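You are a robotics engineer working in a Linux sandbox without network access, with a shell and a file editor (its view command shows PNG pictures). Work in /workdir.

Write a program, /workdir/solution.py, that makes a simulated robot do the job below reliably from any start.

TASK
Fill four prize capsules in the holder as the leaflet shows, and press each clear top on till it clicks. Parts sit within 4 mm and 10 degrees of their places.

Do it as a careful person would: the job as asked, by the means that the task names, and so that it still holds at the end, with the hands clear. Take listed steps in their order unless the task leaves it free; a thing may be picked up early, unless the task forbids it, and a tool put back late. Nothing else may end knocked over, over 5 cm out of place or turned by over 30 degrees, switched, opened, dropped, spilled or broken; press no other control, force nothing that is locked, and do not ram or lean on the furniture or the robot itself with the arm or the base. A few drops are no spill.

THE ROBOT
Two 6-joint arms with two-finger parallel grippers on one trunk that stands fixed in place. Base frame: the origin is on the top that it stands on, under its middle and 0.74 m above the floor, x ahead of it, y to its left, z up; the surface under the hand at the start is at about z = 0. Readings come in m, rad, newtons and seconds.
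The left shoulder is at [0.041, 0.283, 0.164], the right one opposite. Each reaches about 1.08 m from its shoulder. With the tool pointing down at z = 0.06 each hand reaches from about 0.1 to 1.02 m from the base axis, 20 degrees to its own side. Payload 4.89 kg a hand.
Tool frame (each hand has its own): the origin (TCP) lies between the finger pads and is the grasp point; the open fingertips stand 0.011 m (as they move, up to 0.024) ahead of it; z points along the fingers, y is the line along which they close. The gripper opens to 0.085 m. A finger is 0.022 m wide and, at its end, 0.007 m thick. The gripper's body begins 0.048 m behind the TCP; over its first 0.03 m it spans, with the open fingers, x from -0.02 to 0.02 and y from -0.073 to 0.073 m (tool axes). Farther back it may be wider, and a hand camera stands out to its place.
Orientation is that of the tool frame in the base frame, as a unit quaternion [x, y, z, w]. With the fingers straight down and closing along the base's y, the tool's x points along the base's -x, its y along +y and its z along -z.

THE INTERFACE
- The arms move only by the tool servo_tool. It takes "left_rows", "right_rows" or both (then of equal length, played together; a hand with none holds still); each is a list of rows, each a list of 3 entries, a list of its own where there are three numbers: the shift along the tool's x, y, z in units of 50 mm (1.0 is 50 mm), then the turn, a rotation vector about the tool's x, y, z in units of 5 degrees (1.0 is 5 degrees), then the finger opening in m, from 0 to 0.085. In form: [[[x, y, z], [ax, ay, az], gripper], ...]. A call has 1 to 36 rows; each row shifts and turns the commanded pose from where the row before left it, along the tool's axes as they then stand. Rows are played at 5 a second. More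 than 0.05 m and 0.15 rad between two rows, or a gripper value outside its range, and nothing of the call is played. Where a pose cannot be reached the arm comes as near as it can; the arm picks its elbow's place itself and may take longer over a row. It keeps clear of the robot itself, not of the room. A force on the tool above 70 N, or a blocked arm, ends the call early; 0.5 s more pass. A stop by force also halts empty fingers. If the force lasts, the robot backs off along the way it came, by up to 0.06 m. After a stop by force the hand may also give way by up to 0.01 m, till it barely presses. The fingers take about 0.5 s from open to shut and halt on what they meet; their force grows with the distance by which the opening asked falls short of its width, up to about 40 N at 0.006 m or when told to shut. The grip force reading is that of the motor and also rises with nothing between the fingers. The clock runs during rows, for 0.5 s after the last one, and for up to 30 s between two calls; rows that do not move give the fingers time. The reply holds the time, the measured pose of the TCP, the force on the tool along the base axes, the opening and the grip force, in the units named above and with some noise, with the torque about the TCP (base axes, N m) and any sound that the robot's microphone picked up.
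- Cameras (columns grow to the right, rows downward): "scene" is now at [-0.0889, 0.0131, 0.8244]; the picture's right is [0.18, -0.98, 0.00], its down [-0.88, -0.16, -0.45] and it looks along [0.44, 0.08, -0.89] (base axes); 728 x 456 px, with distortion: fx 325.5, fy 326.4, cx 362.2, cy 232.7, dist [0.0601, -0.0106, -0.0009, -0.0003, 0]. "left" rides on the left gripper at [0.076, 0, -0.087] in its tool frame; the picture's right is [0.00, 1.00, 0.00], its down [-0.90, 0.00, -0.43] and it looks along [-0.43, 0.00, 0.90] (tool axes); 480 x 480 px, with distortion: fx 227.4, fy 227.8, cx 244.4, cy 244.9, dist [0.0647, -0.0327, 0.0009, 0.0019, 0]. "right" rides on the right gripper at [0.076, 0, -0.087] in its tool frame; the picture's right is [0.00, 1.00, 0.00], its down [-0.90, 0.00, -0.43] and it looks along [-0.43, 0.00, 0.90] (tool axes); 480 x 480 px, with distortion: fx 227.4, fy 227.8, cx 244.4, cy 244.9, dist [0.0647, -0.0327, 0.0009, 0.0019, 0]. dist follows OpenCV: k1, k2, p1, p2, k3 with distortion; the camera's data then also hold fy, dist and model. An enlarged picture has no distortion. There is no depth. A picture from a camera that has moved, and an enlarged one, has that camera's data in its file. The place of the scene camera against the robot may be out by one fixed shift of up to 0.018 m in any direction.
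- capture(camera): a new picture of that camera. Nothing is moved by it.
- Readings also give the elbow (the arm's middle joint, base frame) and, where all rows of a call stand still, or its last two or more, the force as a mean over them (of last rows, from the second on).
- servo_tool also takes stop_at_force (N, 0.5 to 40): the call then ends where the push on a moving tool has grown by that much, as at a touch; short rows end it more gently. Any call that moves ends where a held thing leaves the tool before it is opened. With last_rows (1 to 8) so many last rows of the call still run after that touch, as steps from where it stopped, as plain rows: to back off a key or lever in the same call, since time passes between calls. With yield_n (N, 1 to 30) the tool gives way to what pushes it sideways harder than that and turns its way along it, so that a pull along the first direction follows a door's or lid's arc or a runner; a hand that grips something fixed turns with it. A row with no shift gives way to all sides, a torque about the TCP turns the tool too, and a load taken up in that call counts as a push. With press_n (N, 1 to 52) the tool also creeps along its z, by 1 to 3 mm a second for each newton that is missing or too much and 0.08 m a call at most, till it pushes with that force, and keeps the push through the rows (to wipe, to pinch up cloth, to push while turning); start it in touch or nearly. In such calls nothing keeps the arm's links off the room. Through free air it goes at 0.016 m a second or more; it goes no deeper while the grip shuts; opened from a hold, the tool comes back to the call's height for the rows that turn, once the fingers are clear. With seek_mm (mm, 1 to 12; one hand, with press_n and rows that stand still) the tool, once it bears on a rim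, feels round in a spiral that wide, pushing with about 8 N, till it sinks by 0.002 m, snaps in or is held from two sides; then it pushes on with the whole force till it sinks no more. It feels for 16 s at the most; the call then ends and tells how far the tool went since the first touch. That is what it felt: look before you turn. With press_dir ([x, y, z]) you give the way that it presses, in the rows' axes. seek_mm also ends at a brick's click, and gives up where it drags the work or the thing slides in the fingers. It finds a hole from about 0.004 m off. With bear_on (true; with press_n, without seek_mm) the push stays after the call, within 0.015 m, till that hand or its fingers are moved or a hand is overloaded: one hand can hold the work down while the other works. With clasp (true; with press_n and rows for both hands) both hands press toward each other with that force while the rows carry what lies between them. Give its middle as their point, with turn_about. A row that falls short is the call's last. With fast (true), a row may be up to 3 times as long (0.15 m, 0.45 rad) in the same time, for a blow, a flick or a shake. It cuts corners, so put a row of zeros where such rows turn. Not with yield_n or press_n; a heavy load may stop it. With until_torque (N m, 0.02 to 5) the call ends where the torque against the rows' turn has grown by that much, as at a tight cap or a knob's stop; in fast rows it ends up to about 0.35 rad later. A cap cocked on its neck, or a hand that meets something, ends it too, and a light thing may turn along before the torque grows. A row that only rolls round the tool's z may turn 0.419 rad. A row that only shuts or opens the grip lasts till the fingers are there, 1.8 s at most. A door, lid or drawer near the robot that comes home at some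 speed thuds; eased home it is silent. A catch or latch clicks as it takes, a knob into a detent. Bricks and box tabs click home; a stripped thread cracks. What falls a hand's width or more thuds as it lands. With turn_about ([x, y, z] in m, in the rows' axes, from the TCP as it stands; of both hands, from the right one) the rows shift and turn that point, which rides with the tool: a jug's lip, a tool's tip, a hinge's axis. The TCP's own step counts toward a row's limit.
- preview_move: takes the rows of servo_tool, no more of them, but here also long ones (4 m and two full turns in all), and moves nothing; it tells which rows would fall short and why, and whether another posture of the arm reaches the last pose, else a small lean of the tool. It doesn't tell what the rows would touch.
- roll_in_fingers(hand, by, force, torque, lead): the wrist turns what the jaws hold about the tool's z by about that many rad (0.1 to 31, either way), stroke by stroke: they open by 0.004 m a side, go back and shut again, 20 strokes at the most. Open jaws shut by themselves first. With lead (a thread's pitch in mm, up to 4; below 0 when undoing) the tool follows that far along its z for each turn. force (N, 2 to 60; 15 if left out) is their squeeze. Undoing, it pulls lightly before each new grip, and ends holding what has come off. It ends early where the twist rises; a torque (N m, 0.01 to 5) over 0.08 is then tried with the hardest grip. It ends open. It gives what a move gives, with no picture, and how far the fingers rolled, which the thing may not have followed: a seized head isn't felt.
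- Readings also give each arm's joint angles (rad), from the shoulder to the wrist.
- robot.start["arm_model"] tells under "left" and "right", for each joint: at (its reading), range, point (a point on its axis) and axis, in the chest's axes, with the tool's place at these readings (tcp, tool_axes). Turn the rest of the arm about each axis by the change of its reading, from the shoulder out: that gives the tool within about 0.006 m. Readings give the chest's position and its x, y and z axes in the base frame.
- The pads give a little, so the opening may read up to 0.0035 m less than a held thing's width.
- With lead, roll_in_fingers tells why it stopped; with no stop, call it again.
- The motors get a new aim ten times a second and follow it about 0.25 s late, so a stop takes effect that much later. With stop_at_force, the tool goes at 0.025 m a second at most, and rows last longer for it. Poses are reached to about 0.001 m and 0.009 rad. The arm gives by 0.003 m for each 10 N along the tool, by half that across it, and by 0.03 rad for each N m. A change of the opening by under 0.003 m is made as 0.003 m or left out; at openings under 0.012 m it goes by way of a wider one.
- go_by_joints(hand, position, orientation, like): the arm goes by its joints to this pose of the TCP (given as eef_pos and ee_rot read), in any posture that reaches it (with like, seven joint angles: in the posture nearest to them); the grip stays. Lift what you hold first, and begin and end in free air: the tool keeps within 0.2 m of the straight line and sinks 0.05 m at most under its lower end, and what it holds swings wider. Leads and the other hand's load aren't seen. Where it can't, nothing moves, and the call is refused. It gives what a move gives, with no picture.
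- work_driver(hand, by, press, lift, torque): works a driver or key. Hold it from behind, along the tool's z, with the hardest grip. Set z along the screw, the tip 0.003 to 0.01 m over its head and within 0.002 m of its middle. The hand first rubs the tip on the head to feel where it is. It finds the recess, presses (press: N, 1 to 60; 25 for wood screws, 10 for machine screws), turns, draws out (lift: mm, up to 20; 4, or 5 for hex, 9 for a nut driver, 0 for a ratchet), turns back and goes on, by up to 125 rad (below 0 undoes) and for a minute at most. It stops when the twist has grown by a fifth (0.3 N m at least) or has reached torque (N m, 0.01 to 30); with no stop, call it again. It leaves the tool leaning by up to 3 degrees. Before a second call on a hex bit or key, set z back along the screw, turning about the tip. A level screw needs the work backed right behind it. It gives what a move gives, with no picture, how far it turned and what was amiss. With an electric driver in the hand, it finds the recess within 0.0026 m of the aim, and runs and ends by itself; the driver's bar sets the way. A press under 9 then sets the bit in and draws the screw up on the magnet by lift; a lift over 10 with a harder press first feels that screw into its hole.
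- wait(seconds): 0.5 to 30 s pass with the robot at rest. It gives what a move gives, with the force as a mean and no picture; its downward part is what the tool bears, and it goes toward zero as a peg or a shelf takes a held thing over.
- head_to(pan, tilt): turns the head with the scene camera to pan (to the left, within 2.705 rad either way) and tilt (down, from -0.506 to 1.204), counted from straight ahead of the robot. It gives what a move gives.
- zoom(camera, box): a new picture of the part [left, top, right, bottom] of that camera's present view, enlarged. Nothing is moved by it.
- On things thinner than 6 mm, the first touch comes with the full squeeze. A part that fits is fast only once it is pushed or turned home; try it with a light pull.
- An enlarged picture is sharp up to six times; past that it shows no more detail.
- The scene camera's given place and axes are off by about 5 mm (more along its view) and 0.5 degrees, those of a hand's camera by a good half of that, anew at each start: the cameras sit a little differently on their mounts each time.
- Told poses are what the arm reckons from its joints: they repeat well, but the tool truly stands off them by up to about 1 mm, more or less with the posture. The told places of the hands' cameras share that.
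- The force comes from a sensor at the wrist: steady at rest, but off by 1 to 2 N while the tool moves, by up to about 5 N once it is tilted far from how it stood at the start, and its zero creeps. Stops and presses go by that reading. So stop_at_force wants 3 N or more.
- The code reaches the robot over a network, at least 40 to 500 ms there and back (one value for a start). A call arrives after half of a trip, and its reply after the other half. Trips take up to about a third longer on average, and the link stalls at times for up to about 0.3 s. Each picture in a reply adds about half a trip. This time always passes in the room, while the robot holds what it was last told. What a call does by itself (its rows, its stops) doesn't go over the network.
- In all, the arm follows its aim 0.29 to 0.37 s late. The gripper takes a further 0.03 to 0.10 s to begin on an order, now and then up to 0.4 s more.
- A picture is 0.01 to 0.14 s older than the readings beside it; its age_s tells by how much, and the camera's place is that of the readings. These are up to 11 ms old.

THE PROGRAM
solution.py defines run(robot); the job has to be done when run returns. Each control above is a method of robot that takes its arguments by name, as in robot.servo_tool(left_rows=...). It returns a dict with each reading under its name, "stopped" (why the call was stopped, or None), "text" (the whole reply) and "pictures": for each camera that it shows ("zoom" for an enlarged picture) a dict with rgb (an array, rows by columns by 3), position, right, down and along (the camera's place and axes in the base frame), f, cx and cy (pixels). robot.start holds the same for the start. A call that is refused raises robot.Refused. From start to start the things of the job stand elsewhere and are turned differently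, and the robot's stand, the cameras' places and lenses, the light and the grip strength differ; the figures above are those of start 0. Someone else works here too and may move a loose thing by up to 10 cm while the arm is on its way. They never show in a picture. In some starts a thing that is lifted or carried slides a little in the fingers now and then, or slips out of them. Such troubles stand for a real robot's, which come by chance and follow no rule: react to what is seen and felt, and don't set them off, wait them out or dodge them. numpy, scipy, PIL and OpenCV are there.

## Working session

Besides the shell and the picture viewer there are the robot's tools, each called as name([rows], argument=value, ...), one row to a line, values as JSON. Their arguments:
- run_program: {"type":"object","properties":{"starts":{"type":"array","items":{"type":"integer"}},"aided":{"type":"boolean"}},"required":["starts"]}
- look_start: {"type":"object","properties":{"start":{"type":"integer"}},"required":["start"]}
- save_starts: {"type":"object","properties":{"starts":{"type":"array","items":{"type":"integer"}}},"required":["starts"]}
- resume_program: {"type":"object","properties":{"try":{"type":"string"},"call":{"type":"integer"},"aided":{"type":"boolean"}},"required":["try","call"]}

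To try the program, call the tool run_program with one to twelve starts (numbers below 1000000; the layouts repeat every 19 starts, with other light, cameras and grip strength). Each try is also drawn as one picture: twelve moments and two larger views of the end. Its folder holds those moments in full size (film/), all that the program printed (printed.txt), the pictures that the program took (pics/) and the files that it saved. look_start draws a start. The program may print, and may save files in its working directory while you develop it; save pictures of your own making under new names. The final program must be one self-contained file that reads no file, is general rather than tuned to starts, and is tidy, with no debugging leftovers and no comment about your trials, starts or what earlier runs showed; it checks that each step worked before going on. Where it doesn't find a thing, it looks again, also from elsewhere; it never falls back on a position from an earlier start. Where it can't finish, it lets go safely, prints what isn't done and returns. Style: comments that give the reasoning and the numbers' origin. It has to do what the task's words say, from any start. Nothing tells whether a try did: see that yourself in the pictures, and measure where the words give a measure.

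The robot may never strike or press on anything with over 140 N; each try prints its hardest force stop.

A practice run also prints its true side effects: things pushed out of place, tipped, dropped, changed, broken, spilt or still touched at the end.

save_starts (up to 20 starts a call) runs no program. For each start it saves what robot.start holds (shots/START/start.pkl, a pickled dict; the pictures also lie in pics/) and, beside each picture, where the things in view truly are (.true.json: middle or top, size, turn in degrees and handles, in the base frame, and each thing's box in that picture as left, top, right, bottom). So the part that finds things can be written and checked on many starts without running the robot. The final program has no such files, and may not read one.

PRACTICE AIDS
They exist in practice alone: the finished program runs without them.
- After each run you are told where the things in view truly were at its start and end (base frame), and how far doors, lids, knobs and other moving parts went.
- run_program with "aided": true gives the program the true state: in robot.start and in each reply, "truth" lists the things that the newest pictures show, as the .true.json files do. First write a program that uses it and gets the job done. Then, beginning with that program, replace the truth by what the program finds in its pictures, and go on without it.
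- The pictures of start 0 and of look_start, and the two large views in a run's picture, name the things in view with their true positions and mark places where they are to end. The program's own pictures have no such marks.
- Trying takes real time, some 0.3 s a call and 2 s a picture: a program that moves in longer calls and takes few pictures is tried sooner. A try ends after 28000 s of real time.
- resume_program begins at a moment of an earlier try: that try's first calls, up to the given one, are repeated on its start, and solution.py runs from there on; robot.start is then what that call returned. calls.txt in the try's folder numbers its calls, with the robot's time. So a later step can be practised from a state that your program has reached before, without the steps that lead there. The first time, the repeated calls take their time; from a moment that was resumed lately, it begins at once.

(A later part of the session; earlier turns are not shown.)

```bash
cd /workdir; ls; ls dev tmp runs; wc -l dev/*; cat dev/a_head.py dev/b1_view.py
```

```text
dev
pics
runs
shots
solution.py
start0
tmp
dev:
a_head.py
b1_view.py
b2_parts.py
base0.py
c_move.py
off.py
tools.py
x_base.py
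x_exp1.py
x_exp2.py

runs:
002_start0
003_start0
004_start0
005_start0
006_start0
007_start0
008_start0
009_start0
010_start0
011_start0
012_start27
012_start46
012_start65
012_start8
013_start19
013_start23
013_start30
014_start23
015_start19
015_start23
015_start30
015_start36
016_start24
016_start26
017_start26

tmp:
a.png
b.png
built.py
c.png
cal0.npy
count
fitholder.py
fitprobe.py
grip.py
layouts.pkl
leaf.png
leaf.py
mast.py
sheet.py
sheet0.png
sheet1.png
sheet2.png
sheet3.png
t1.py
   57 dev/a_head.py
  162 dev/b1_view.py
  227 dev/b2_parts.py
   63 dev/base0.py
  273 dev/c_move.py
   15 dev/off.py
    9 dev/tools.py
   87 dev/x_base.py
  134 dev/x_exp1.py
   43 dev/x_exp2.py
 1070 total
"""Fill four prize capsules in their holder, as the leaflet shows, and click the tops on.

The leaflet's steps: each cup on the ring of its own colour; heart into blue, die into
pink; star into green, flower into yellow; a clear top on each.

The hand cameras do all the seeing.  A survey from above finds holder, leaflet and parts,
and the holder's rings then serve to calibrate each camera.  Every part is measured from
close by before it is gripped, again in the fingers, and once more where it has been put.

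Lengths are in metres and angles in radians, in the base frame unless said otherwise.
"""
import collections
import itertools

import cv2
import numpy as np
from scipy.optimize import minimize
from scipy.spatial.transform import Rotation

UP = np.array([0.0, 0.0, 1.0])

# ------------------------------------------------------------------ what is to be built
# Sizes were measured on the parts with the hand cameras and the fingers.

# The holder's frame: x points from the pink and blue rings to the yellow and green ones.
RINGS = {'green': (0.042, -0.042), 'yellow': (0.042, 0.042),
         'blue': (-0.042, -0.042), 'pink': (-0.042, 0.042)}
PRIZES = {'heart': 'blue', 'die': 'pink', 'star': 'green', 'flower': 'yellow'}
PLATE_HALF, PLATE_TOP = 0.083, 0.008
RING_INSIDE, RING_OUTSIDE, RING_TOP = 0.0162, 0.02875, 0.015
CUP_RADIUS, CUP_HEIGHT, CUP_FLOOR, LIP_INSIDE = 0.025, 0.028, 0.004, 0.019
TOP_RADIUS, TOP_HEIGHT = 0.0255, 0.027
TOP_SEAT = 0.031                 # height of a top's rim as it lies loose on its cup
LEAFLET_HALF, LEAFLET_BACK, LEAFLET_HEIGHT = 0.21, 0.193, 0.265


class Trouble(Exception):
    """A step did not work; the caller may try it anew."""


def wrapped(angle, period=2 * np.pi):
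    """The angle brought to within half a period of zero."""
    return (angle + period / 2) % period - period / 2


def about_z(angle):
    return Rotation.from_rotvec(angle * UP).as_matrix()


def heading(angle):
    """Level unit vectors at these angles."""
    return np.stack([np.cos(angle), np.sin(angle), np.zeros_like(angle)], -1)


def length(vectors):
    return np.sqrt((vectors * vectors).sum(-1))


# ------------------------------------------------------------------ pictures

# Hue in degrees, as (middle, half width), once the camera's colour cast is taken out.
HUES = {'yellow': (49, 13), 'green': (125, 35), 'blue': (210, 22), 'pink': (338, 16),
        'heart': (355, 16), 'star': (27, 13), 'flower': (282, 25)}
WAYS = heading(np.arange(60) * np.pi / 30)[:, :2]


def ramp(values, low, high):
    return np.clip((values - low) / (high - low), 0, 1)


def blurred(image, sigma):
    return cv2.GaussianBlur(image, (0, 0), sigma)


def sampled(image, pixels):
    pixels = pixels.astype(np.float32)
    return cv2.remap(image, pixels[..., 0], pixels[..., 1], cv2.INTER_LINEAR,
                     borderMode=cv2.BORDER_REPLICATE)


def saturation(image):
    """The 0.08 keeps the grain of nearly black places from counting as colour."""
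    return np.ptp(image, axis=2) / (image.max(2) + 0.08)


def likeness(image, colour):
    """From 0 to 1: how well each pixel shows one of the parts' colours."""
    middle, half = HUES[colour]
    off = abs(wrapped(cv2.cvtColor(image, cv2.COLOR_RGB2HSV)[..., 0] - middle, 360))
    return ramp(off, half + 3, half - 3) * ramp(saturation(image), 0.15, 0.35)


class View:
    """A hand camera's picture, with the camera's place corrected for its mount."""

    def __init__(self, picture, hand):
        self.picture, self.hand, self.rgb = picture, hand, picture['rgb']
        self.told_axes = Rotation.from_matrix(
            np.column_stack([picture[key] for key in ('right', 'down', 'along')])).as_matrix()
        self.use_mount(hand.mount)

    def use_mount(self, mount):
        self.place = self.picture['position'] + self.told_axes @ mount[:3]
        self.axes = self.told_axes @ cv2.Rodrigues(mount[3:])[0]
        return self

    def image(self):
        """RGB in which the grey table has no colour and a brightness of about 0.7."""
        return (self.rgb * (0.7 / self.hand.grey)).astype(np.float32)

    def pixels(self, points):
        lens = self.picture
        local = (points - self.place) @ self.axes
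        flat = local[..., :2] / np.maximum(local[..., 2:], 1e-3)
        if 'dist' in lens:
            k1, k2, p1, p2, _ = lens['dist']
            x, y = flat[..., 0], flat[..., 1]
            r2 = np.minimum(x * x + y * y, 2.5)     # the lens model folds back beyond the corners
            flat = flat * (1 + k1 * r2 + k2 * r2 * r2)[..., None] + np.stack(
                [2 * p1 * x * y + p2 * (r2 + 2 * x * x), 2 * p2 * x * y + p1 * (r2 + 2 * y * y)], -1)
        return flat * [lens['f'], lens.get('fy', lens['f'])] + [lens['cx'], lens['cy']]

    def on_level(self, pixel, height):
        """Where the ray through a pixel of an enlargement meets that height."""
        lens = self.picture
        ray = self.axes @ np.r_[(pixel - [lens['cx'], lens['cy']]) / lens['f'], 1.0]
        return self.place + ray * (height - self.place[2]) / ray[2]

    def scale(self, point):
        """Pixels to the metre at that point."""
        return self.picture['f'] / ((point - self.place) @ self.axes[:, 2])

    def inside(self, pixels, margin=2):
        return ((pixels > margin) & (pixels < np.array(self.rgb.shape[1::-1]) - 1 - margin)).all(-1)


def turned_body(*profile):
    """Points of a round body from its profile of (radius, height)."""
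    spokes = heading(np.arange(120) * np.pi / 60)
    return np.vstack([radius * spokes + height * UP for radius, height in profile])


def edges_near(image, sign, pixels, reach):
    """Offsets along WAYS to the strongest edge within reach, and whether there is one.

    With sign 1 the image must grow outward, with -1 fall; with 0 any change counts.
    """
    steps = np.linspace(-reach, reach, 2 * int(max(reach, 3)) + 1)
    strip = sampled(image, pixels[:, None] + steps[:, None] * WAYS[:, None])
    slope = np.gradient(strip.reshape(len(WAYS), len(steps), -1), steps, axis=1)
    strength = sign * slope[..., 0] if sign else length(slope)
    best = strength.argmax(1)
    inner = best.clip(1, len(steps) - 2)
    before, peak, after = (strength[np.arange(len(WAYS)), inner + k] for k in (-1, 0, 1))
    between = (before - after) / np.minimum(2 * (before - 2 * peak + after), -1e-9)
    within = ((pixels > 2) & (pixels < np.array(image.shape[1::-1]) - 3)).all(1)
    found = within & (best == inner) & (peak > 0.2 * np.percentile(peak, 75))
    return steps[inner] + between.clip(-1, 1) * (steps[1] - steps[0]), found


def fit_outlines(outlines, guess, spread, reaches):
    """Fits values so that convex outlines fall on edges of the pictures.

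    An outline is (image, sign, points, project), and project(values, points) gives pixels.
    In each round the outermost points are matched with edges within reach.  The spread says
    how far the guess is trusted.  Returns the values and the share of the outlines that fits.
    """
    values, spread = np.array(guess, float), np.array(spread, float)
    for reach in reaches:
        marks = []
        for image, sign, points, project in outlines:
            pixels = project(values, points)
            rim = (pixels @ WAYS.T).argmax(0)
            offset, found = edges_near(image, sign, pixels[rim], reach)
            marks.append((project, points[rim][found], WAYS[found],
                          ((pixels[rim] * WAYS).sum(1) + offset)[found]))

        def misses(trial):
            return np.concatenate([(project(trial, points) * ways).sum(1) - edge
                                   for project, points, ways, edge in marks])
        for _ in range(4):
            miss = misses(values)
            slopes = np.column_stack([misses(values + 0.01 * step) - miss for step in np.diag(spread)]) / 0.01
            weighted = slopes.T / (1 + (miss / max(1.0, reach / 5)) ** 2)
            # Neighbouring edges err alike, so some thirty of them count as one against the guess.
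            values = values - spread * np.linalg.solve(weighted @ slopes + 30 * np.eye(len(values)),
                                                       weighted @ miss + 30 * (values - guess) / spread)
    return values, (abs(misses(values)) < 1.5).sum() / (len(WAYS) * len(outlines))


# ------------------------------------------------------------------ the holder

def on_holder(holder, points):
    return points @ about_z(holder[2]).T + [holder[0], holder[1], 0.0]


def ring_middle(holder, colour):
    return on_holder(holder, np.r_[RINGS[colour], PLATE_TOP])


def fit_holder(views, holder):
    """Finds the camera's mount and the holder's place together from several sides.

    A mount error turns with the wrist and the holder does not, which tells the two apart.
    """
    hole = turned_body((RING_INSIDE, PLATE_TOP))
    wall = turned_body((RING_OUTSIDE, PLATE_TOP), (RING_OUTSIDE, RING_TOP))
    outlines = []
    for view in views:
        def project(values, points, view=view):
            return view.use_mount(values[3:]).pixels(on_holder(values, points))
        image = blurred(saturation(view.image()), 0.8)
        for place in RINGS.values():
            outlines += [(image, 1, hole + np.r_[place, 0], project),
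                         (image, -1, wall + np.r_[place, 0], project)]
    # The spreads are the mounts' stated errors: about 3 mm and 0.3 degrees.
    values, share = fit_outlines(outlines, np.r_[holder, np.zeros(6)],
                                 [0.02, 0.02, 0.1] + [0.003] * 3 + [0.005] * 3, (24, 12, 5, 3))
    return values[:3], values[3:], share
```

```bash
cd /workdir; cat dev/b2_parts.py
```

```text
# ------------------------------------------------------------------ the parts
# A part's frame lies in its middle, z up.  In its place a prize's x is that of the holder:
# the heart's cleft, the looped point of star and flower and a three of the die face that way.

Sight = collections.namedtuple('Sight', 'place axes quality')


def slab(outline):
    """A prize as four layers of its outline: 15 mm thick, with bevelled faces."""
    return np.array([scale * outline + height * UP for scale, height in
                     ((0.87, -0.0075), (1.0, -0.0055), (1.0, 0.0055), (0.87, 0.0075))])


def five_fold(*corners):
    """An outline from the corners (degrees, radius) of one of its five points."""
    return np.array([radius * heading(np.radians(72 * k + angle)) for k in range(5) for angle, radius in corners])


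def heart_outline():
    """The usual heart curve, 23 mm wide."""
    t = np.arange(24) * np.pi / 12
    ahead = 13 * np.cos(t) - 5 * np.cos(2 * t) - 2 * np.cos(3 * t) - np.cos(4 * t) + 2.5
    return 0.00073 * np.column_stack([ahead, 16 * np.sin(t) ** 3, 0 * t])


def die_pips():
    """Each pip as (normal of its face, outline): five on top, twos and threes round about."""
    pips = [((0, 0, 1), (a, b, 0)) for a, b in ((0, 0), (1, 1), (1, -1), (-1, 1), (-1, -1))]
    pips += [((s, 0, 0), (0, -a, a)) for s in (1, -1) for a in (-1, 0, 1)]
    pips += [((0, s, 0), (a, 0, a)) for s in (1, -1) for a in (-1, 1)]
    circle = 0.0012 * heading(np.arange(8) * np.pi / 4)
    return [(np.array(normal), 0.009 * np.array(normal) + 0.0045 * np.array(spot)
             + np.roll(circle, np.flatnonzero(normal)[0] + 1, axis=1)) for normal, spot in pips]


def on_edge(outline):
    """The ways in which a slab can stand on the long sides of its outline's hull."""
    hull = outline[cv2.convexHull(outline[:, :2].astype(np.float32), returnPoints=False)[:, 0]]
    sides = np.roll(hull, -1, axis=0) - hull
    longest = sides[np.argsort(-length(sides))[:3]]
    return [np.array([side / length(side), -UP, np.cross(UP, side / length(side))]) for side in longest]


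class Model:
    """A kind of part: its points, the ways it can lie, and the turn after which it looks alike."""

    def __init__(self, points, period, tumbled, outlines=()):
        self.points, self.period, self.tumbled, self.outlines = points, period, tumbled, outlines
        self.radius = length(points[..., :2]).max()

    def depth(self, axes):
        """How far it reaches below its middle when turned so."""
        return -(self.points @ axes[2]).min()


def build_models():
    over = np.diag([1.0, -1.0, -1.0])
    bowl = turned_body((0.014, 0), (0.0195, 0.005), (0.0232, 0.011), (CUP_RADIUS, 0.018),
                       (CUP_RADIUS, 0.022), (0.0222, CUP_HEIGHT)) - CUP_HEIGHT / 2 * UP
    lip = turned_body((LIP_INSIDE, CUP_HEIGHT / 2))
    dome = turned_body((TOP_RADIUS, 0), *[(TOP_RADIUS * np.cos(a), 0.003 + 0.024 * np.sin(a))
                                          for a in np.linspace(0, np.pi / 2, 10)]) - TOP_HEIGHT / 2 * UP
    cube = 0.009 * np.array(list(itertools.product((-1, 1), repeat=3)))
    models = dict.fromkeys(RINGS, Model(bowl, 0, [over], (bowl, lip)))
    models['top'] = Model(dome, 0, [over], (dome,))
    models['die'] = Model(cube, np.pi / 2, [turn for turn in Rotation.create_group('O').as_matrix()
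                                            if turn[2, 2] < 0.5])
    models['heart'] = Model(slab(heart_outline()), 2 * np.pi, on_edge(heart_outline()))
    for name, outline in (('star', five_fold((0, 0.012), (36, 0.0057))),
                          ('flower', five_fold((-12.5, 0.0102), (0, 0.0115), (12.5, 0.0102), (36, 0.0067)))):
        models[name] = Model(slab(outline), 2 * np.pi / 5, on_edge(outline)[:1])
    return models


MODELS, PIPS = build_models(), die_pips()


def yaw_of(axes):
    return np.arctan2(axes[1, 0], axes[0, 0])


def tint(image, first, second):
    return np.log((image[..., first] + 0.03) / (image[..., second] + 0.03))


def evidence(image, kind, scale):
    """From 0 to 1: how much each pixel speaks for that kind of part; scale is pixels to the metre."""
    if kind == 'top':
        # The table seen through a top is about 2.5 % richer in green against red.
        soft = blurred(image, max(1.0, 0.0004 * scale))
        return (ramp(tint(soft, 1, 0), 0.002, 0.024) * ramp(saturation(soft), 0.16, 0.1)
                * ramp(soft.mean(2), 0.1, 0.2))
    if kind == 'die':
        # Pips: spots of under 4 mm that are far darker than the white round them.
        light = image.min(2)
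        size = 2 * int(0.002 * scale) + 1
        round_about = cv2.morphologyEx(light, cv2.MORPH_CLOSE, np.ones((size, size)))
        return ramp(light / (round_about + 0.01), 0.75, 0.4) * ramp(round_about, 0.08, 0.14)
    return likeness(image, kind)


def painted(view, kind, place, axes, shrink):
    """Where the part (of the die: its pips) would show in the picture, shrunk by that factor."""
    mask = np.zeros([int(side * shrink) for side in view.rgb.shape[:2]], np.uint8)

    def corners(points):
        return (((view.pixels(place + points @ axes.T) + 0.5) * shrink - 0.5) * 16).round().astype(np.int32)
    if kind == 'die':
        toward = (view.place - place) @ axes
        shown = [outline for normal, outline in PIPS if normal @ toward > 0.009 + 0.12 * length(toward)]
        cv2.fillPoly(mask, list(corners(np.reshape(shown, (-1, 8, 3)))), 1, shift=4)
    elif kind in PRIZES:
        layers = corners(MODELS[kind].points)
        following = np.roll(layers, -1, axis=1)
        for polygon in [*layers, *np.stack([layers[1], following[1], following[2], layers[2]], 1)]:
            cv2.fillPoly(mask, [polygon], 1, shift=4)
    else:
        cv2.fillConvexPoly(mask, cv2.convexHull(corners(MODELS[kind].points[::3])), 1, shift=4)
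    return mask.astype(np.float32)


class Matcher:
    """Lays a part's silhouette over the evidence for it in an enlargement."""

    SHRINK = 0.5

    def __init__(self, view, kind, near):
        self.view, self.kind, self.near = view, kind, near
        image = cv2.resize(view.image(), None, fx=self.SHRINK, fy=self.SHRINK, interpolation=cv2.INTER_AREA)
        self.scale = view.scale(near) * self.SHRINK
        self.shown = evidence(image, kind, self.scale).astype(np.float32)
        self.votes = 2 * self.shown - 1

    def mask(self, place, axes):
        return painted(self.view, self.kind, place, axes, self.SHRINK)

    def rated(self, place, axes):
        """A sight whose quality is the overlap over the union, within 4 mm of the silhouette."""
        mask = self.mask(place, axes)
        size = 2 * int((0.007 if self.kind == 'die' else 0.004) * self.scale) + 1
        beside = cv2.dilate(mask, cv2.getStructuringElement(cv2.MORPH_ELLIPSE, (size, size))) - mask
        return Sight(place, axes, (mask * self.shown).sum() / (mask.sum() + (beside * self.shown).sum() + 1))

    def slid(self, axes, floor):
        """The best place on that floor for the part turned so, as (votes, place, axes)."""
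        place = np.r_[self.near[:2], floor + MODELS[self.kind].depth(axes)]
        mask = self.mask(place, axes)
        left, top, width, height = cv2.boundingRect(mask.astype(np.uint8))
        if not width:
            return -np.inf, place, axes
        _, votes, _, corner = cv2.minMaxLoc(
            cv2.matchTemplate(self.votes, mask[top:top + height, left:left + width], cv2.TM_CCORR))
        pixel = self.view.pixels(place) + (np.array(corner) - [left, top]) / self.SHRINK
        return votes, self.view.on_level(pixel, place[2]), axes

    def refined(self, place, axes, shifts, spins):
        """Betters the pose along those shifts and turns, as (votes, place, axes)."""
        def moved(steps):
            return (place + steps[:len(shifts)] @ shifts,
                    cv2.Rodrigues(steps[len(shifts):] @ spins)[0] @ axes)
        count = len(shifts) + len(spins)
        best = minimize(lambda steps: -float((self.mask(*moved(steps)) * self.votes).sum()), np.zeros(count),
                        method='Nelder-Mead', options=dict(
                            initial_simplex=np.vstack([np.zeros(count), np.eye(count)]) - 0.25,
                            xatol=0.05, fatol=2.0, maxfev=60 * count))
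        return (-best.fun, *moved(best.x))

    def lying(self, rests, floor):
        """The best pose on that floor among those ways of lying, at any yaw."""
        period = MODELS[self.kind].period
        found = []
        for rest in rests:
            span = period if rest[2, 2] > 0.9 or self.kind == 'die' or not period else 2 * np.pi
            found.append(max((self.slid(about_z(yaw) @ rest, floor) for yaw in np.arange(0, span + 1e-6, 0.13)),
                             key=lambda entry: entry[0]))
        found.sort(key=lambda entry: -entry[0])
        found = [self.refined(place, axes, 0.001 * np.eye(3)[:2], 0.08 * UP[None]) for _, place, axes in found[:4]]
        return self.rated(*max(found, key=lambda entry: entry[0])[1:])


def fit_round(view, kind, place, axes, shifts, spins, reaches=(8, 4, 3)):
    """Betters a cup's or top's pose by its edges; shifts and spins say how far it may be off."""
    def moved(values):
        return place + values[:len(shifts)] @ shifts, cv2.Rodrigues(values[len(shifts):] @ spins)[0] @ axes

    def project(values, points):
        new_place, new_axes = moved(values)
        return view.pixels(new_place + points @ new_axes.T)
    image = np.sqrt(blurred(view.image(), 1.2))     # the root evens out light and shade
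    count = len(shifts) + len(spins)
    values, share = fit_outlines([(image, 0, points, project) for points in MODELS[kind].outlines],
                                 np.zeros(count), np.ones(count), reaches)
    return Sight(*moved(values), share)


def loop_side(view, kind, sight):
    """The turn from the sight's x to the point that bears the gold loop, or None if it is hidden."""
    image = view.image()
    hue = cv2.cvtColor(image, cv2.COLOR_RGB2HSV)[..., 0]
    gold = (ramp(hue, 34, 39) * ramp(hue, 80, 70) * ramp(saturation(image), 0.15, 0.3)).astype(np.float32)
    turns = np.arange(5) * 2 * np.pi / 5
    # The loop stands out by about 1.4 mm at half height.
    spots = np.array(list(itertools.product(MODELS[kind].radius + np.array([0.0003, 0.0007, 0.0011]),
                                            (-0.0005, 0, 0.0005), (-0.002, 0, 0.002))))
    points = np.array([sight.place + spots @ (sight.axes @ about_z(turn)).T for turn in turns])
    seen = sampled(gold, view.pixels(points)).mean(1)
    return turns[seen.argmax()] if seen.max() > 0.08 + 2 * np.sort(seen)[-2] else None


def shows_eye(view, sight):
    """Whether the flower's white middle, which it has on one face only, is to be seen."""
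    points = sight.place + turned_body((0.0015, 0.008)) @ sight.axes.T
    return np.median(saturation(sampled(view.image(), view.pixels(points)[None]))) < 0.25


def measure(view, kind, near, floor):
    """The pose of a part that lies on that floor near the middle of an enlargement."""
    matcher, model = Matcher(view, kind, near), MODELS[kind]
    if kind not in PRIZES:
        sights = [matcher.lying([rest], floor) for rest in [np.eye(3)] + model.tumbled]
        fits = [fit_round(view, kind, sight.place, sight.axes, 0.003 * np.eye(3)[:2], np.zeros((0, 3)))
                for sight in sights]
        return sights, fits
    upright = [about_z(k * np.pi / 2) for k in range(4 if kind == 'die' else 1)]
    sight = matcher.lying(upright, floor)
    return sight, matcher.lying(model.tumbled, floor)
```

```bash
cd /workdir; cat dev/c_move.py
```

```text
# ------------------------------------------------------------------ the arms and their room
# A pose is [x, y, z, yaw, pitch]: the TCP, the turn of the hand about the vertical (not
# wrapped, so that it tells how far the wrist is wound) and its lean about the closing line.

ARM_BASE = np.array([0.06, 0.42, 0.164])    # the left shoulder's hub, from arm_model
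CAMERA_PLACE = np.array([0.076, 0.0, -0.087])
CAMERA_AXES = np.array([[0.0, -0.902, -0.4315], [1.0, 0.0, 0.0], [0.0, -0.4315, 0.902]])


def tool_axes(poses):
    """The tool's x, y and z as columns, for one pose or many."""
    yaw, pitch = poses[..., 3], poses[..., 4, None]
    ahead = heading(yaw)
    return np.stack([np.sin(pitch) * UP - np.cos(pitch) * ahead, heading(yaw + np.pi / 2),
                     -np.cos(pitch) * UP - np.sin(pitch) * ahead], -1)


def pose_with(local, point, yaw, pitch=0.0):
    """The pose that puts a point of the tool frame on a point of the room."""
    pose = np.array([0.0, 0.0, 0.0, yaw, pitch])
    pose[:3] = point - tool_axes(pose) @ local
    return pose


def backed(pose, distance):
    """The pose drawn back along the fingers."""
    return np.r_[pose[:3] - distance * tool_axes(pose)[:, 2], pose[3:]]


def raised(pose, height):
    return pose + [0.0, 0.0, height, 0.0, 0.0]


def fingertip(gap):
    """How far the fingertips stand ahead of the TCP: they swing on links of 57 mm."""
    return np.sqrt(0.057 ** 2 - (gap / 2 - 0.0052) ** 2) - 0.0321


def arm_links(side, poses):
    """The links as capsules (end, end, radius), and the room in rad to the joints' limits.

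    Lengths and limits are those of arm_model, in the elbow-up posture that the arms keep.
    The right arm is worked out as the left one's mirror image.
    """
    poses = poses * [1, side, 1, side, 1]
    tcp, axes = poses[:, :3], tool_axes(poses)
    fingers = axes[:, :, 2]
    wrist = tcp - 0.242 * fingers - ARM_BASE
    radius = length(wrist[:, :2])
    swing = np.arctan2(wrist[:, 1], wrist[:, 0]) + np.arcsin(np.minimum(1, 0.134 / radius))
    out, across = heading(swing), heading(swing + np.pi / 2)
    hinge = np.cross(fingers, across)
    hinge /= length(hinge)[:, None]
    target = wrist - 0.1 * hinge
    reach, rise = (target * out).sum(1), target[:, 2]
    bend = np.arccos(np.clip((reach ** 2 + rise ** 2 - 0.425 ** 2 - 0.392 ** 2)
                             / (2 * 0.425 * 0.392), -1, 1))
    lift = np.arctan2(reach, rise) - np.arctan2(0.392 * np.sin(bend), 0.425 + 0.392 * np.cos(bend))
    nod = lift + bend + np.pi / 2 - np.arctan2((hinge * out).sum(1), hinge[:, 2])
    roll = np.arctan2(-(axes[:, :, 1] * hinge).sum(1), -(axes[:, :, 0] * hinge).sum(1))
    roll = poses[:, 3] - swing + wrapped(roll - poses[:, 3] + swing)
    slack = np.min([2.862 - bend, bend - 0.3, lift + 1.65, 4.76 - nod, 3.054 - abs(roll),
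                    2.0 - abs(swing), 10 * (radius - 0.145)], 0)
    hub = ARM_BASE + 0 * out
    elbow = hub + 0.425 * (np.sin(lift)[:, None] * out + np.cos(lift)[:, None] * UP)
    knee = hub + target
    links = {'base': (hub * [1, 1, 0], hub + 0.02 * UP, 0.06),
             'shoulder': (hub - 0.038 * across, hub - 0.158 * across, 0.06),
             'upper arm': (hub - 0.138 * across, elbow - 0.138 * across, 0.05),
             'elbow': (elbow - 0.027 * across, elbow - 0.147 * across, 0.055),
             'forearm': (elbow - 0.007 * across, knee + 0.127 * across, 0.038),
             'wrist 1': (knee + 0.147 * across, knee + 0.007 * across, 0.04),
             'wrist 2': (knee - 0.01 * hinge, knee + 0.11 * hinge, 0.04),
             'wrist 3': (hub + wrist - 0.02 * fingers, tcp - 0.11 * fingers, 0.04)}
    mirror = np.array([1, side, 1])
    return {name: (a * mirror, b * mirror, r) for name, (a, b, r) in links.items()}, slack


def hand_balls(gap):
    """The hand as balls [x, y, z, radius] of the tool frame: (fingers, all the rest)."""
    tip = fingertip(gap)
    fingers, body = [], [[0.08, 0, -0.097, 0.024], [0.055, 0, -0.115, 0.012],
                         [-0.04, 0, -0.095, 0.02], [0, 0, -0.11, 0.04]]
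    for s in (-1, 1):
        # A finger is 22 mm wide, 7 mm thick at its end and 13 mm from 6 mm up.
        fingers += [[x, s * (gap / 2 + y), tip - back, 0.004] for x in (-0.008, 0, 0.008)
                    for y, back in ((0.004, 0.004), (0.010, 0.010), (0.010, 0.020), (0.010, 0.030))]
        body += [[0, s * (gap / 2 + 0.019), tip - 0.048, 0.016], [0, s * (gap / 4 + 0.04), -0.05, 0.016],
                 [0, s * 0.056, -0.075, 0.016], [0, s * 0.022, -0.07, 0.026]]
    return np.array(fingers), np.array(body)


def to_capsule(points, a, b, radius):
    a, along = np.atleast_2d(a)[:, None], np.atleast_2d(b - a)[:, None]
    share = np.clip(((points - a) * along).sum(-1) / (along * along).sum(-1), 0, 1)
    return length(points - a - share[..., None] * along) - radius


def to_box(points, middle, half):
    beyond = abs(points - middle) - half
    return length(np.maximum(beyond, 0)) + np.minimum(beyond.max(-1), 0)


def to_post(points, place, radius, top):
    aside, above = length(points[..., :2] - place[:2]) - radius, points[..., 2] - top
    return np.where((aside > 0) & (above > 0), np.hypot(aside, above), np.maximum(aside, above))


def to_mast(points):
    """The camera mast between the arms: its foot, its bracket and its leaning pole."""
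    return np.min([to_post(points, np.zeros(2), 0.05, 0.042),
                   to_box(points, [-0.0175, 0, 0.0965], [0.0925, 0.027, 0.0085]),
                   to_capsule(points, 0.1 * UP, np.array([-0.14, 0, 0.75]), 0.02)], 0)


class Hand:
    """One arm with its gripper and camera."""

    def __init__(self, robot, name, table):
        self.robot, self.name, self.table = robot, name, table
        self.side = 1 if name == 'left' else -1
        self.mount = np.zeros(6)    # how the camera truly sits against its told place
        self.holder = None          # [x, y, yaw] as this arm finds it; the arms differ by 1 mm
        self.load = None            # a ball of the tool frame round what is held
        self.clicks = 0
        self.pose = np.zeros(5)
        self.aim = np.eye(3)        # the commanded tool axes
        self.take(robot.start)
        self.opening = min(self.gap, 0.085)

    def take(self, reply):
        """Notes the readings, and counts further rows from where the tool really is."""
        def read(key):
            return reply[f'{self.name}_{key}']
        self.place, self.force = np.array(read('eef_pos')), np.array(read('force'))
        self.axes = Rotation.from_quat(read('ee_rot')).as_matrix()
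        self.gap, self.squeeze = read('finger_gap'), read('grip_force')
        self.clicks += any('snap' in line or 'click' in line
                           for line in reply['text'].splitlines() if line.startswith('heard'))
        self.pose = np.r_[self.place, self.pose[3:]]
        # Turns are reached to 0.009 rad; beyond that the arm has fallen short of its aim.
        if Rotation.from_matrix(self.aim.T @ self.axes).magnitude() > 0.015:
            joints = read('joint angles')
            wound = self.side * (joints[6] - joints[0])
            yaw = np.arctan2(-self.axes[0, 1], self.axes[1, 1])
            self.pose[3:] = wound + wrapped(yaw - wound), np.arctan2(self.axes[2, 0], -self.axes[2, 2])
            self.aim = self.axes

    def play(self, *poses, gap=None, step=0.04, still=2, **options):
        """Goes straight through the poses and settles.  Returns why it stopped early, or None."""
        self.opening = float(self.opening if gap is None else gap)
        rows = []
        place, axes = self.place, self.aim
        for start, end in zip((self.pose,) + poses, poses):
            turn = abs(end[3:] - start[3:]).sum()
            count = int(np.ceil(max(length(end[:3] - start[:3]) / step, turn / 0.13, 1)))
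            for pose in np.linspace(start, end, count + 1)[1:]:
                spin = Rotation.from_matrix(axes.T @ tool_axes(pose)).as_rotvec(degrees=True)
                shift = (pose[:3] - place) @ axes
                parts = 1 + int(length(spin) / 8.4)     # a row may turn 8.6 degrees
                rows += [([(shift * (part == 0) / 0.05).tolist(), (spin / parts / 5).tolist(),
                           self.opening], pose) for part in range(parts)]
                place, axes = pose[:3], tool_axes(pose)
        rows += [([[0, 0, 0], [0, 0, 0], self.opening], None)] * still
        for first in range(0, len(rows), 36):
            batch = rows[first:first + 36]
            reply = self.robot.servo_tool(**{f'{self.name}_rows': [row for row, _ in batch]}, **options)
            for pose in [pose for _, pose in batch if pose is not None][-1:]:
                self.pose, self.aim = pose, tool_axes(pose)
            self.take(reply)
            if reply['stopped']:
                break
        return reply['stopped']

    def set_gap(self, gap):
        return self.play(gap=gap, still=4)

    def room(self, poses, gap, ignore=()):
        """For each pose, the room that is left beyond the safety margins; below 0 it is blocked."""
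        poses = np.atleast_2d(poses)
        links, slack = arm_links(self.side, poses)
        fingers, body = hand_balls(gap)
        balls = np.vstack([fingers, body] + ([] if self.load is None else [self.load]))
        hand = poses[:, None, :3] + np.einsum('nij,kj->nki', tool_axes(poses), balls[:, :3])
        hand_radius = balls[:, 3]
        arm = np.concatenate([np.linspace(*links[name][:2], 5, axis=1)
                              for name in ('wrist 1', 'wrist 2', 'wrist 3', 'forearm')], 1)
        both = np.concatenate([hand, arm], 1)
        radius = np.r_[hand_radius, np.full(arm.shape[1], 0.04)]
        # The controller refuses to come within about 0.04 of the robot's own links.
        spans = [to_capsule(hand, *links['forearm']) - hand_radius - 0.04,
                 to_mast(both) - radius - 0.012,
                 self.table.to_leaflet(both) - radius - 0.006,
                 self.table.to_things(hand, ignore) - hand_radius - 0.002,
                 hand[:, len(fingers):len(fingers) + len(body), 2] - body[:, 3] - 0.008]
        spans += [(to_capsule(both, *links[name]) - radius - 0.04)[:, :-5]
                  for name in ('base', 'shoulder', 'upper arm')]
        other = self.table.hands[self.side > 0]
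        spans += [to_capsule(both, *link) - radius - 0.045
                  for link in arm_links(other.side, other.pose[None])[0].values()]
        return np.min([span.min(1) for span in spans] + [0.1 * (slack - 0.08)], 0)

    def clear_between(self, start, end, gap, ignore=()):
        """Whether the straight way is free; leaving a tight spot is allowed."""
        count = 3 + int(max(length(end[:3] - start[:3]) / 0.01, abs(end[3:] - start[3:]).sum() / 0.12))
        room = self.room(np.linspace(start, end, count), gap, ignore)
        return room.min() >= min(0.0, room[0] - 0.001, room[-1] - 0.001)

    def way_to(self, goal, gap, ignore=()):
        """Poses that lead freely to the goal: straight, over a lift, or by way of open spots."""
        start = self.pose
        ways = [[goal]]
        for height in (0.075, 0.11, 0.16):
            ways.append([raised(pose, max(0.0, height - pose[2])) for pose in (start, goal)] + [goal])
        for x, y, height in itertools.product((0.28, 0.36, 0.2), (0.12, 0.25, 0.0, 0.38), (0.13, 0.25)):
            spot = np.array([x, self.side * y, height])
            ways.append([backed(start, 0.03), np.r_[spot, start[3:]], np.r_[spot, start[3], 0.0],
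                         np.r_[spot, goal[3], 0.0], np.r_[spot, goal[3:]], backed(goal, 0.03), goal])
            ways.append([np.r_[spot, (start[3:] + goal[3:]) / 2], goal])
        for way in ways:
            if all(self.clear_between(a, b, gap, ignore) for a, b in zip([start] + way, way)):
                return way
        return None

    def travel(self, goal, gap=None, ignore=()):
        """Goes to a pose in free air, gently when something is held."""
        held = self.load is not None
        way = self.way_to(goal, self.gap if held else max(self.gap, gap or 0.0), ignore)
        if way is None:
            raise Trouble(f'the {self.name} hand finds no free way')
        stopped = self.play(*way, gap=gap, step=0.025 if held else 0.04)
        if stopped or length(self.place - goal[:3]) > 0.005 or abs(self.pose[3:] - goal[3:]).max() > 0.03:
            raise Trouble(f'the {self.name} hand did not arrive ({stopped or "out of reach"})')

    def land(self, goal):
        """Goes straight to the goal, feeling for obstacles.  Returns whether it got there.

        The arm ignores steps under about 1 mm, so the last 6 mm are one fresh step,
        counted from the measured pose; that lands within about 0.5 mm.
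        """
        back = self.place - goal[:3]
        short = np.r_[goal[:3] + 0.006 * back / length(back), goal[3:]]
        for _ in range(3):
            if self.play(short, step=0.004, stop_at_force=5) or self.play(goal, step=0.002, stop_at_force=5):
                break
            if length(self.place - goal[:3]) < 0.0008:
                break
        return length(self.place - goal[:3]) < 0.002

    def withdraw(self, distance):
        self.play(backed(self.pose, distance), step=0.015)

    def park(self):
        """Out to the side, so that even this arm's shoulder is turned out of the other's way."""
        spot = np.array([0.3, self.side * 0.6, 0.33, 0.0, 0.0])
        if length(self.place - spot[:3]) > 0.02:
            self.travel(spot)

    def look(self, point=None, radius=None):
        """A picture: the whole view, or an enlargement of that radius round a point."""
        if point is None:
            return View(self.robot.capture(camera=self.name)['pictures'][self.name], self)
        lens = dict(self.robot.start['pictures'][self.name], position=self.place + self.axes @ CAMERA_PLACE)
        lens.update(zip(('right', 'down', 'along'), (self.axes @ CAMERA_AXES).T))
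        whole = View(lens, self)
        pixels = whole.pixels(point + radius * np.vstack([whole.axes.T[:2], -whole.axes.T[:2]]))
        # A box of a sixth of the picture gives all the sharpness there is.
        size = np.array(whole.rgb.shape[1::-1])
        half = np.clip(np.ptp(pixels, axis=0).max() / 2, size.min() / 12, size.min() / 2)
        middle = np.clip(pixels.mean(0), half, size - half)
        box = np.r_[middle - half, middle + half].round().astype(int).tolist()
        return View(self.robot.zoom(camera=self.name, box=box)['pictures']['zoom'], self)
```

```bash
cd /workdir; cat dev/x_base.py dev/off.py dev/tools.py; cat tmp/t1.py; cat tmp/sheet.py
```

```text
CELL=0.0015
GX,GY=np.meshgrid(np.arange(-0.1,0.64,CELL),np.arange(-0.62,0.62,CELL),indexing='ij')
def from_above(view,h):
    px=view.pixels(np.stack([GX,GY,0*GX+h],-1))
    return sampled(view.image(),px), view.inside(px)&(px[...,1]<275)
def find_holder(views):
    best=(1,None)
    r=np.hypot(*np.mgrid[-25:26,-25:26])*CELL
    ann=(r>.018)&(r<.027); hole=r<.012; out=(r>.033)&(r<.037)
    k=(ann/ann.sum()-.6*hole/hole.sum()-.6*out/out.sum()).astype(np.float32)
    P={c:[] for c in RINGS}
    for v in views:
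        im,ok=from_above(v,.012)
        for c in RINGS:
            s=cv2.filter2D((likeness(im,c)*ok).astype(np.float32),-1,k)
            pk=np.argwhere((s>.45)&(s==cv2.dilate(s,np.ones((21,21)))))
            P[c]+=[(s[tuple(p)],GX[tuple(p)]+1j*GY[tuple(p)]) for p in pk]
    P=[[q for _,q in sorted(P[c],key=lambda a:-a[0])[:6]] for c in RINGS]
    m=np.array([a+1j*b for a,b in RINGS.values()])
    for q in itertools.product(*P):
        q=np.array(q); c=q.mean(); a=np.angle(((q-c)*m.conj()).sum()); e=abs(q-c-m*np.exp(1j*a)).max()
        if e<best[0]: best=(e,np.array([c.real,c.imag,a]))
    print('holder',best); return best[1]
class Table:
    def __init__(s,robot):
        s.robot=robot; s.holder=None; s.leaflet=None; s.posts={}
        s.hands=[Hand(robot,n,s) for n in ('left','right')]
        for h in s.hands: h.grey=np.full(3,180.)
    def to_leaflet(s,P):
        if s.leaflet is None: return np.ones(P.shape[:-1])
        L=(P-[s.leaflet[0],s.leaflet[1],0])@about_z(s.leaflet[2])
        return np.max([-.808*L[...,0]+.589*L[...,2],abs(L[...,1])-.21,L[...,2]-.265],0)
    def to_things(s,P,ignore):
        d=[np.ones(P.shape[:-1])]+[to_post(P,*p) for k,p in s.posts.items() if k not in ignore]
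        if s.holder is not None and 'holder' not in ignore:
            L=(P-[s.holder[0],s.holder[1],0])@about_z(s.holder[2]); d.append(to_box(L,np.zeros(3),[.083,.083,.008]))
            d+=[to_post(L,np.array(p),RING_OUTSIDE,RING_TOP) for p in RINGS.values()]
        return np.min(d,0)
def sight(beta,dist): return CAMERA_PLACE+dist*np.array([-np.sin(beta),0,np.cos(beta)])
import pickle
LOG=[]
def truth_of(hand):
    r=hand.robot.capture(camera=hand.name); t=r['truth']; return t['things'] if isinstance(t,dict) else t
def best_pose(hand,cands,gap,ignore=(),cost=None):
    cands=np.array(cands); room=hand.room(cands,gap,ignore)
    sc=np.minimum(room,.006)-.0005*abs(cands[:,3]-hand.pose[3])-.004*abs(cands[:,4])
    sc[room<0]=-9
    return (cands[sc.argmax()] if sc.max()>-9 else None)
def setup(robot):
    T=Table(robot); views=[]; TR={}
    for h in T.hands: h.play(np.array([.36,h.side*.4,.36,0,0]))
    for h in T.hands: h.park()
    for h in T.hands:
        for p in ([.3,.4,.24,0,.45],[.47,.38,.27,0,.2],[.44,.1,.27,0,.2],[.24,.14,.24,0,.45]):
            h.travel(np.array(p)*[1,h.side,1,1,1]); r=robot.capture(camera=h.name); v=View(r['pictures'][h.name],h); views.append(v)
            t=r['truth']; t=t['things'] if isinstance(t,dict) else t
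            for a in t: TR[(a['name'],tuple(a['centre']))]=a
        h.grey=np.median(np.concatenate([v.rgb[:270].reshape(-1,3) for v in views[-4:]]),0); h.park()
    T.holder=find_holder(views); TR=list(TR.values())
    for i,a in enumerate(TR):
        if a['name']=='leaflet': y=np.radians(a['yaw']+90); T.leaflet=np.r_[np.array(a['centre'][:2])-.0965*heading(y)[:2],y]
        else: T.posts[i]=(np.array(a['centre']),a['size'][0]/2*1.05,a['foot_top_z'][1])
    for i,a in enumerate(TR):
        if 'cup' in a['name']:
            sc={c:0 for c in RINGS}
            for v in views:
                px=v.pixels(np.array(a['centre'])+turned_body((.02,.008)))
                if v.inside(px).all() and px[:,1].max()<275:
                    for c in RINGS: sc[c]+=sampled(likeness(v.image(),c),px[None]).mean()
            a['colour']=max(sc,key=sc.get)
    return T,TR
def calibrate(T,h):
    vs=[]; mid=np.r_[T.holder[:2],.01]
    for yaw,beta,pit in ((-2,.1,0),(-.7,.22,.3),(.6,.1,0),(1.9,.22,.2)):
        c=[pose_with(sight(beta,.2),mid,h.side*(yaw+d),p) for d in (0,-.3,.3,-.6,.6) for p in (pit,0,.2,-.2,.4)]
        ok=h.room(np.array(c),.085)>0
        if not ok.any(): continue
        h.travel(c[ok.argmax()],gap=.085); vs.append(h.look(mid,.1))
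    h.holder,h.mount,share=fit_holder(vs,T.holder); print(h.name,'cal',len(vs),np.round(h.holder,4).tolist(),np.round(h.mount*1e3,1).tolist(),round(share,2))
def use(T,side):
    h=T.hands[side<0]; T.hands[side>0].park()
    if h.holder is None: calibrate(T,h)
    return h
def get(h,name,near):
    t=[t for t in truth_of(h) if name in t['name']]; t.sort(key=lambda t:np.hypot(*(np.array(t['centre'][:2])-near[:2]))); return t[0]
YAWS=np.radians(np.arange(-270,271,10))
import sys,os,glob,json,pickle,time,importlib.util,numpy as np,cv2
sys.path.insert(0,'/workdir/dev')
from tools import load,grid
np.set_printoptions(suppress=True,linewidth=200,precision=4)
def build(*names):
    src=''.join(open('/workdir/dev/'+n).read() for n in names); open('/workdir/tmp/built.py','w').write(src)
    spec=importlib.util.spec_from_file_location('built','/workdir/tmp/built.py'); S=importlib.util.module_from_spec(spec); spec.loader.exec_module(S); return S
class FakeHand:
    def __init__(s,side): s.side=side; s.mount=np.zeros(6); s.grey=np.full(3,180.)
def survey(S,run):
    V=[]
    for side,n in ((1,'left'),(-1,'right')):
        h=FakeHand(side); vs=[S.View(load(f),h) for f in sorted(glob.glob(f'{run}/pics/*_{n}.png'))[1:5]]
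        h.grey=np.median(np.concatenate([v.rgb[:270].reshape(-1,3) for v in vs]),0); V+=vs
    return V
import json,glob,pickle,cv2,numpy as np
def load(f):
    p=json.load(open(f[:-4]+'.json')); p={k:(np.array(v) if isinstance(v,list) else v) for k,v in p.items()}; p['rgb']=cv2.imread(f)[...,::-1].copy(); return p
def grid(ims,cols):
    h=max(i.shape[0] for i in ims); w=max(i.shape[1] for i in ims); out=[]
    for i in ims:
        c=np.zeros((h,w,3),np.uint8); c[:i.shape[0],:i.shape[1]]=i if i.ndim==3 else i[...,None]; out.append(c)
    while len(out)%cols: out.append(out[0]*0)
    return np.vstack([np.hstack(out[a:a+cols]) for a in range(0,len(out),cols)])
import sys; sys.path.insert(0,'dev')
from off import *
S=build('a_head.py','b1_view.py','b2_parts.py')
R=pickle.load(open('runs/016_start24/rec.pkl','rb')); ims=[]
def draw(v,kind,s):
    im=v.rgb[...,::-1].copy(); m=S.painted(v,kind,s.place,s.axes,1).astype(np.uint8)
    cv2.drawContours(im,cv2.findContours(m,cv2.RETR_LIST,cv2.CHAIN_APPROX_NONE)[0],-1,(0,255,0),1); return im
for tag,side,mount,grey,pic,tr in R:
    if tag=='leaf': continue
    h=FakeHand(1); h.mount=mount; h.grey=grey; v=S.View(pic,h); kind='die' if tag=='dice' else tag
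    mid=v.on_level(np.array([240,240.]),.01); t=min([a for a in tr if tag in a['name']],key=lambda a:np.hypot(*(a['centre'][:2]-mid[:2])))
    t0=time.time(); a,b=S.measure(v,kind,mid,0); dt=time.time()-t0
    if kind=='top':
        print(kind,[(np.round((s.place-t['centre'])[:2]*1e3,1).tolist(),round(float(s.quality),2)) for s in a+b],round(dt,2)); s=b[0]
    else:
        lp=S.loop_side(v,kind,a) if kind in('star','flower') else 0
        print(kind,t['tilt'],np.round((a.place-t['centre'])[:2]*1e3,1),round(np.degrees(S.wrapped(S.yaw_of(a.axes)+(lp or 0)-np.radians(t['yaw']+90))),1),lp is not None,round(a.quality,2),'| tumbled',round(b.quality,2),np.round((b.place-t['centre'])*1e3,1),round(dt,2),S.shows_eye(v,a) if kind=='flower' else ''); s=a if a.quality>b.quality else b
    im=draw(v,kind,s); ims.append(cv2.resize(im[100:380,100:380],(270,270)))
cv2.imwrite('tmp/a.png',grid(ims,7))
import sys,cv2,numpy as np,os
# usage: sheet.py out cols size files...
out,cols,size=sys.argv[1],int(sys.argv[2]),int(sys.argv[3]); ims=[]
for f in sys.argv[4:]:
    im=cv2.imread(f); s=size/max(im.shape[:2]); im=cv2.resize(im,None,fx=s,fy=s,interpolation=cv2.INTER_AREA if s<1 else cv2.INTER_CUBIC)
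    c=np.zeros((size,size,3),np.uint8); c[:im.shape[0],:im.shape[1]]=im[:size,:size]; cv2.putText(c,os.path.basename(f)[:-4],(4,14),0,.45,(0,0,255),1); ims.append(c)
while len(ims)%cols: ims.append(ims[0]*0)
cv2.imwrite(out,np.vstack([np.hstack(ims[a:a+cols]) for a in range(0,len(ims),cols)]))
```

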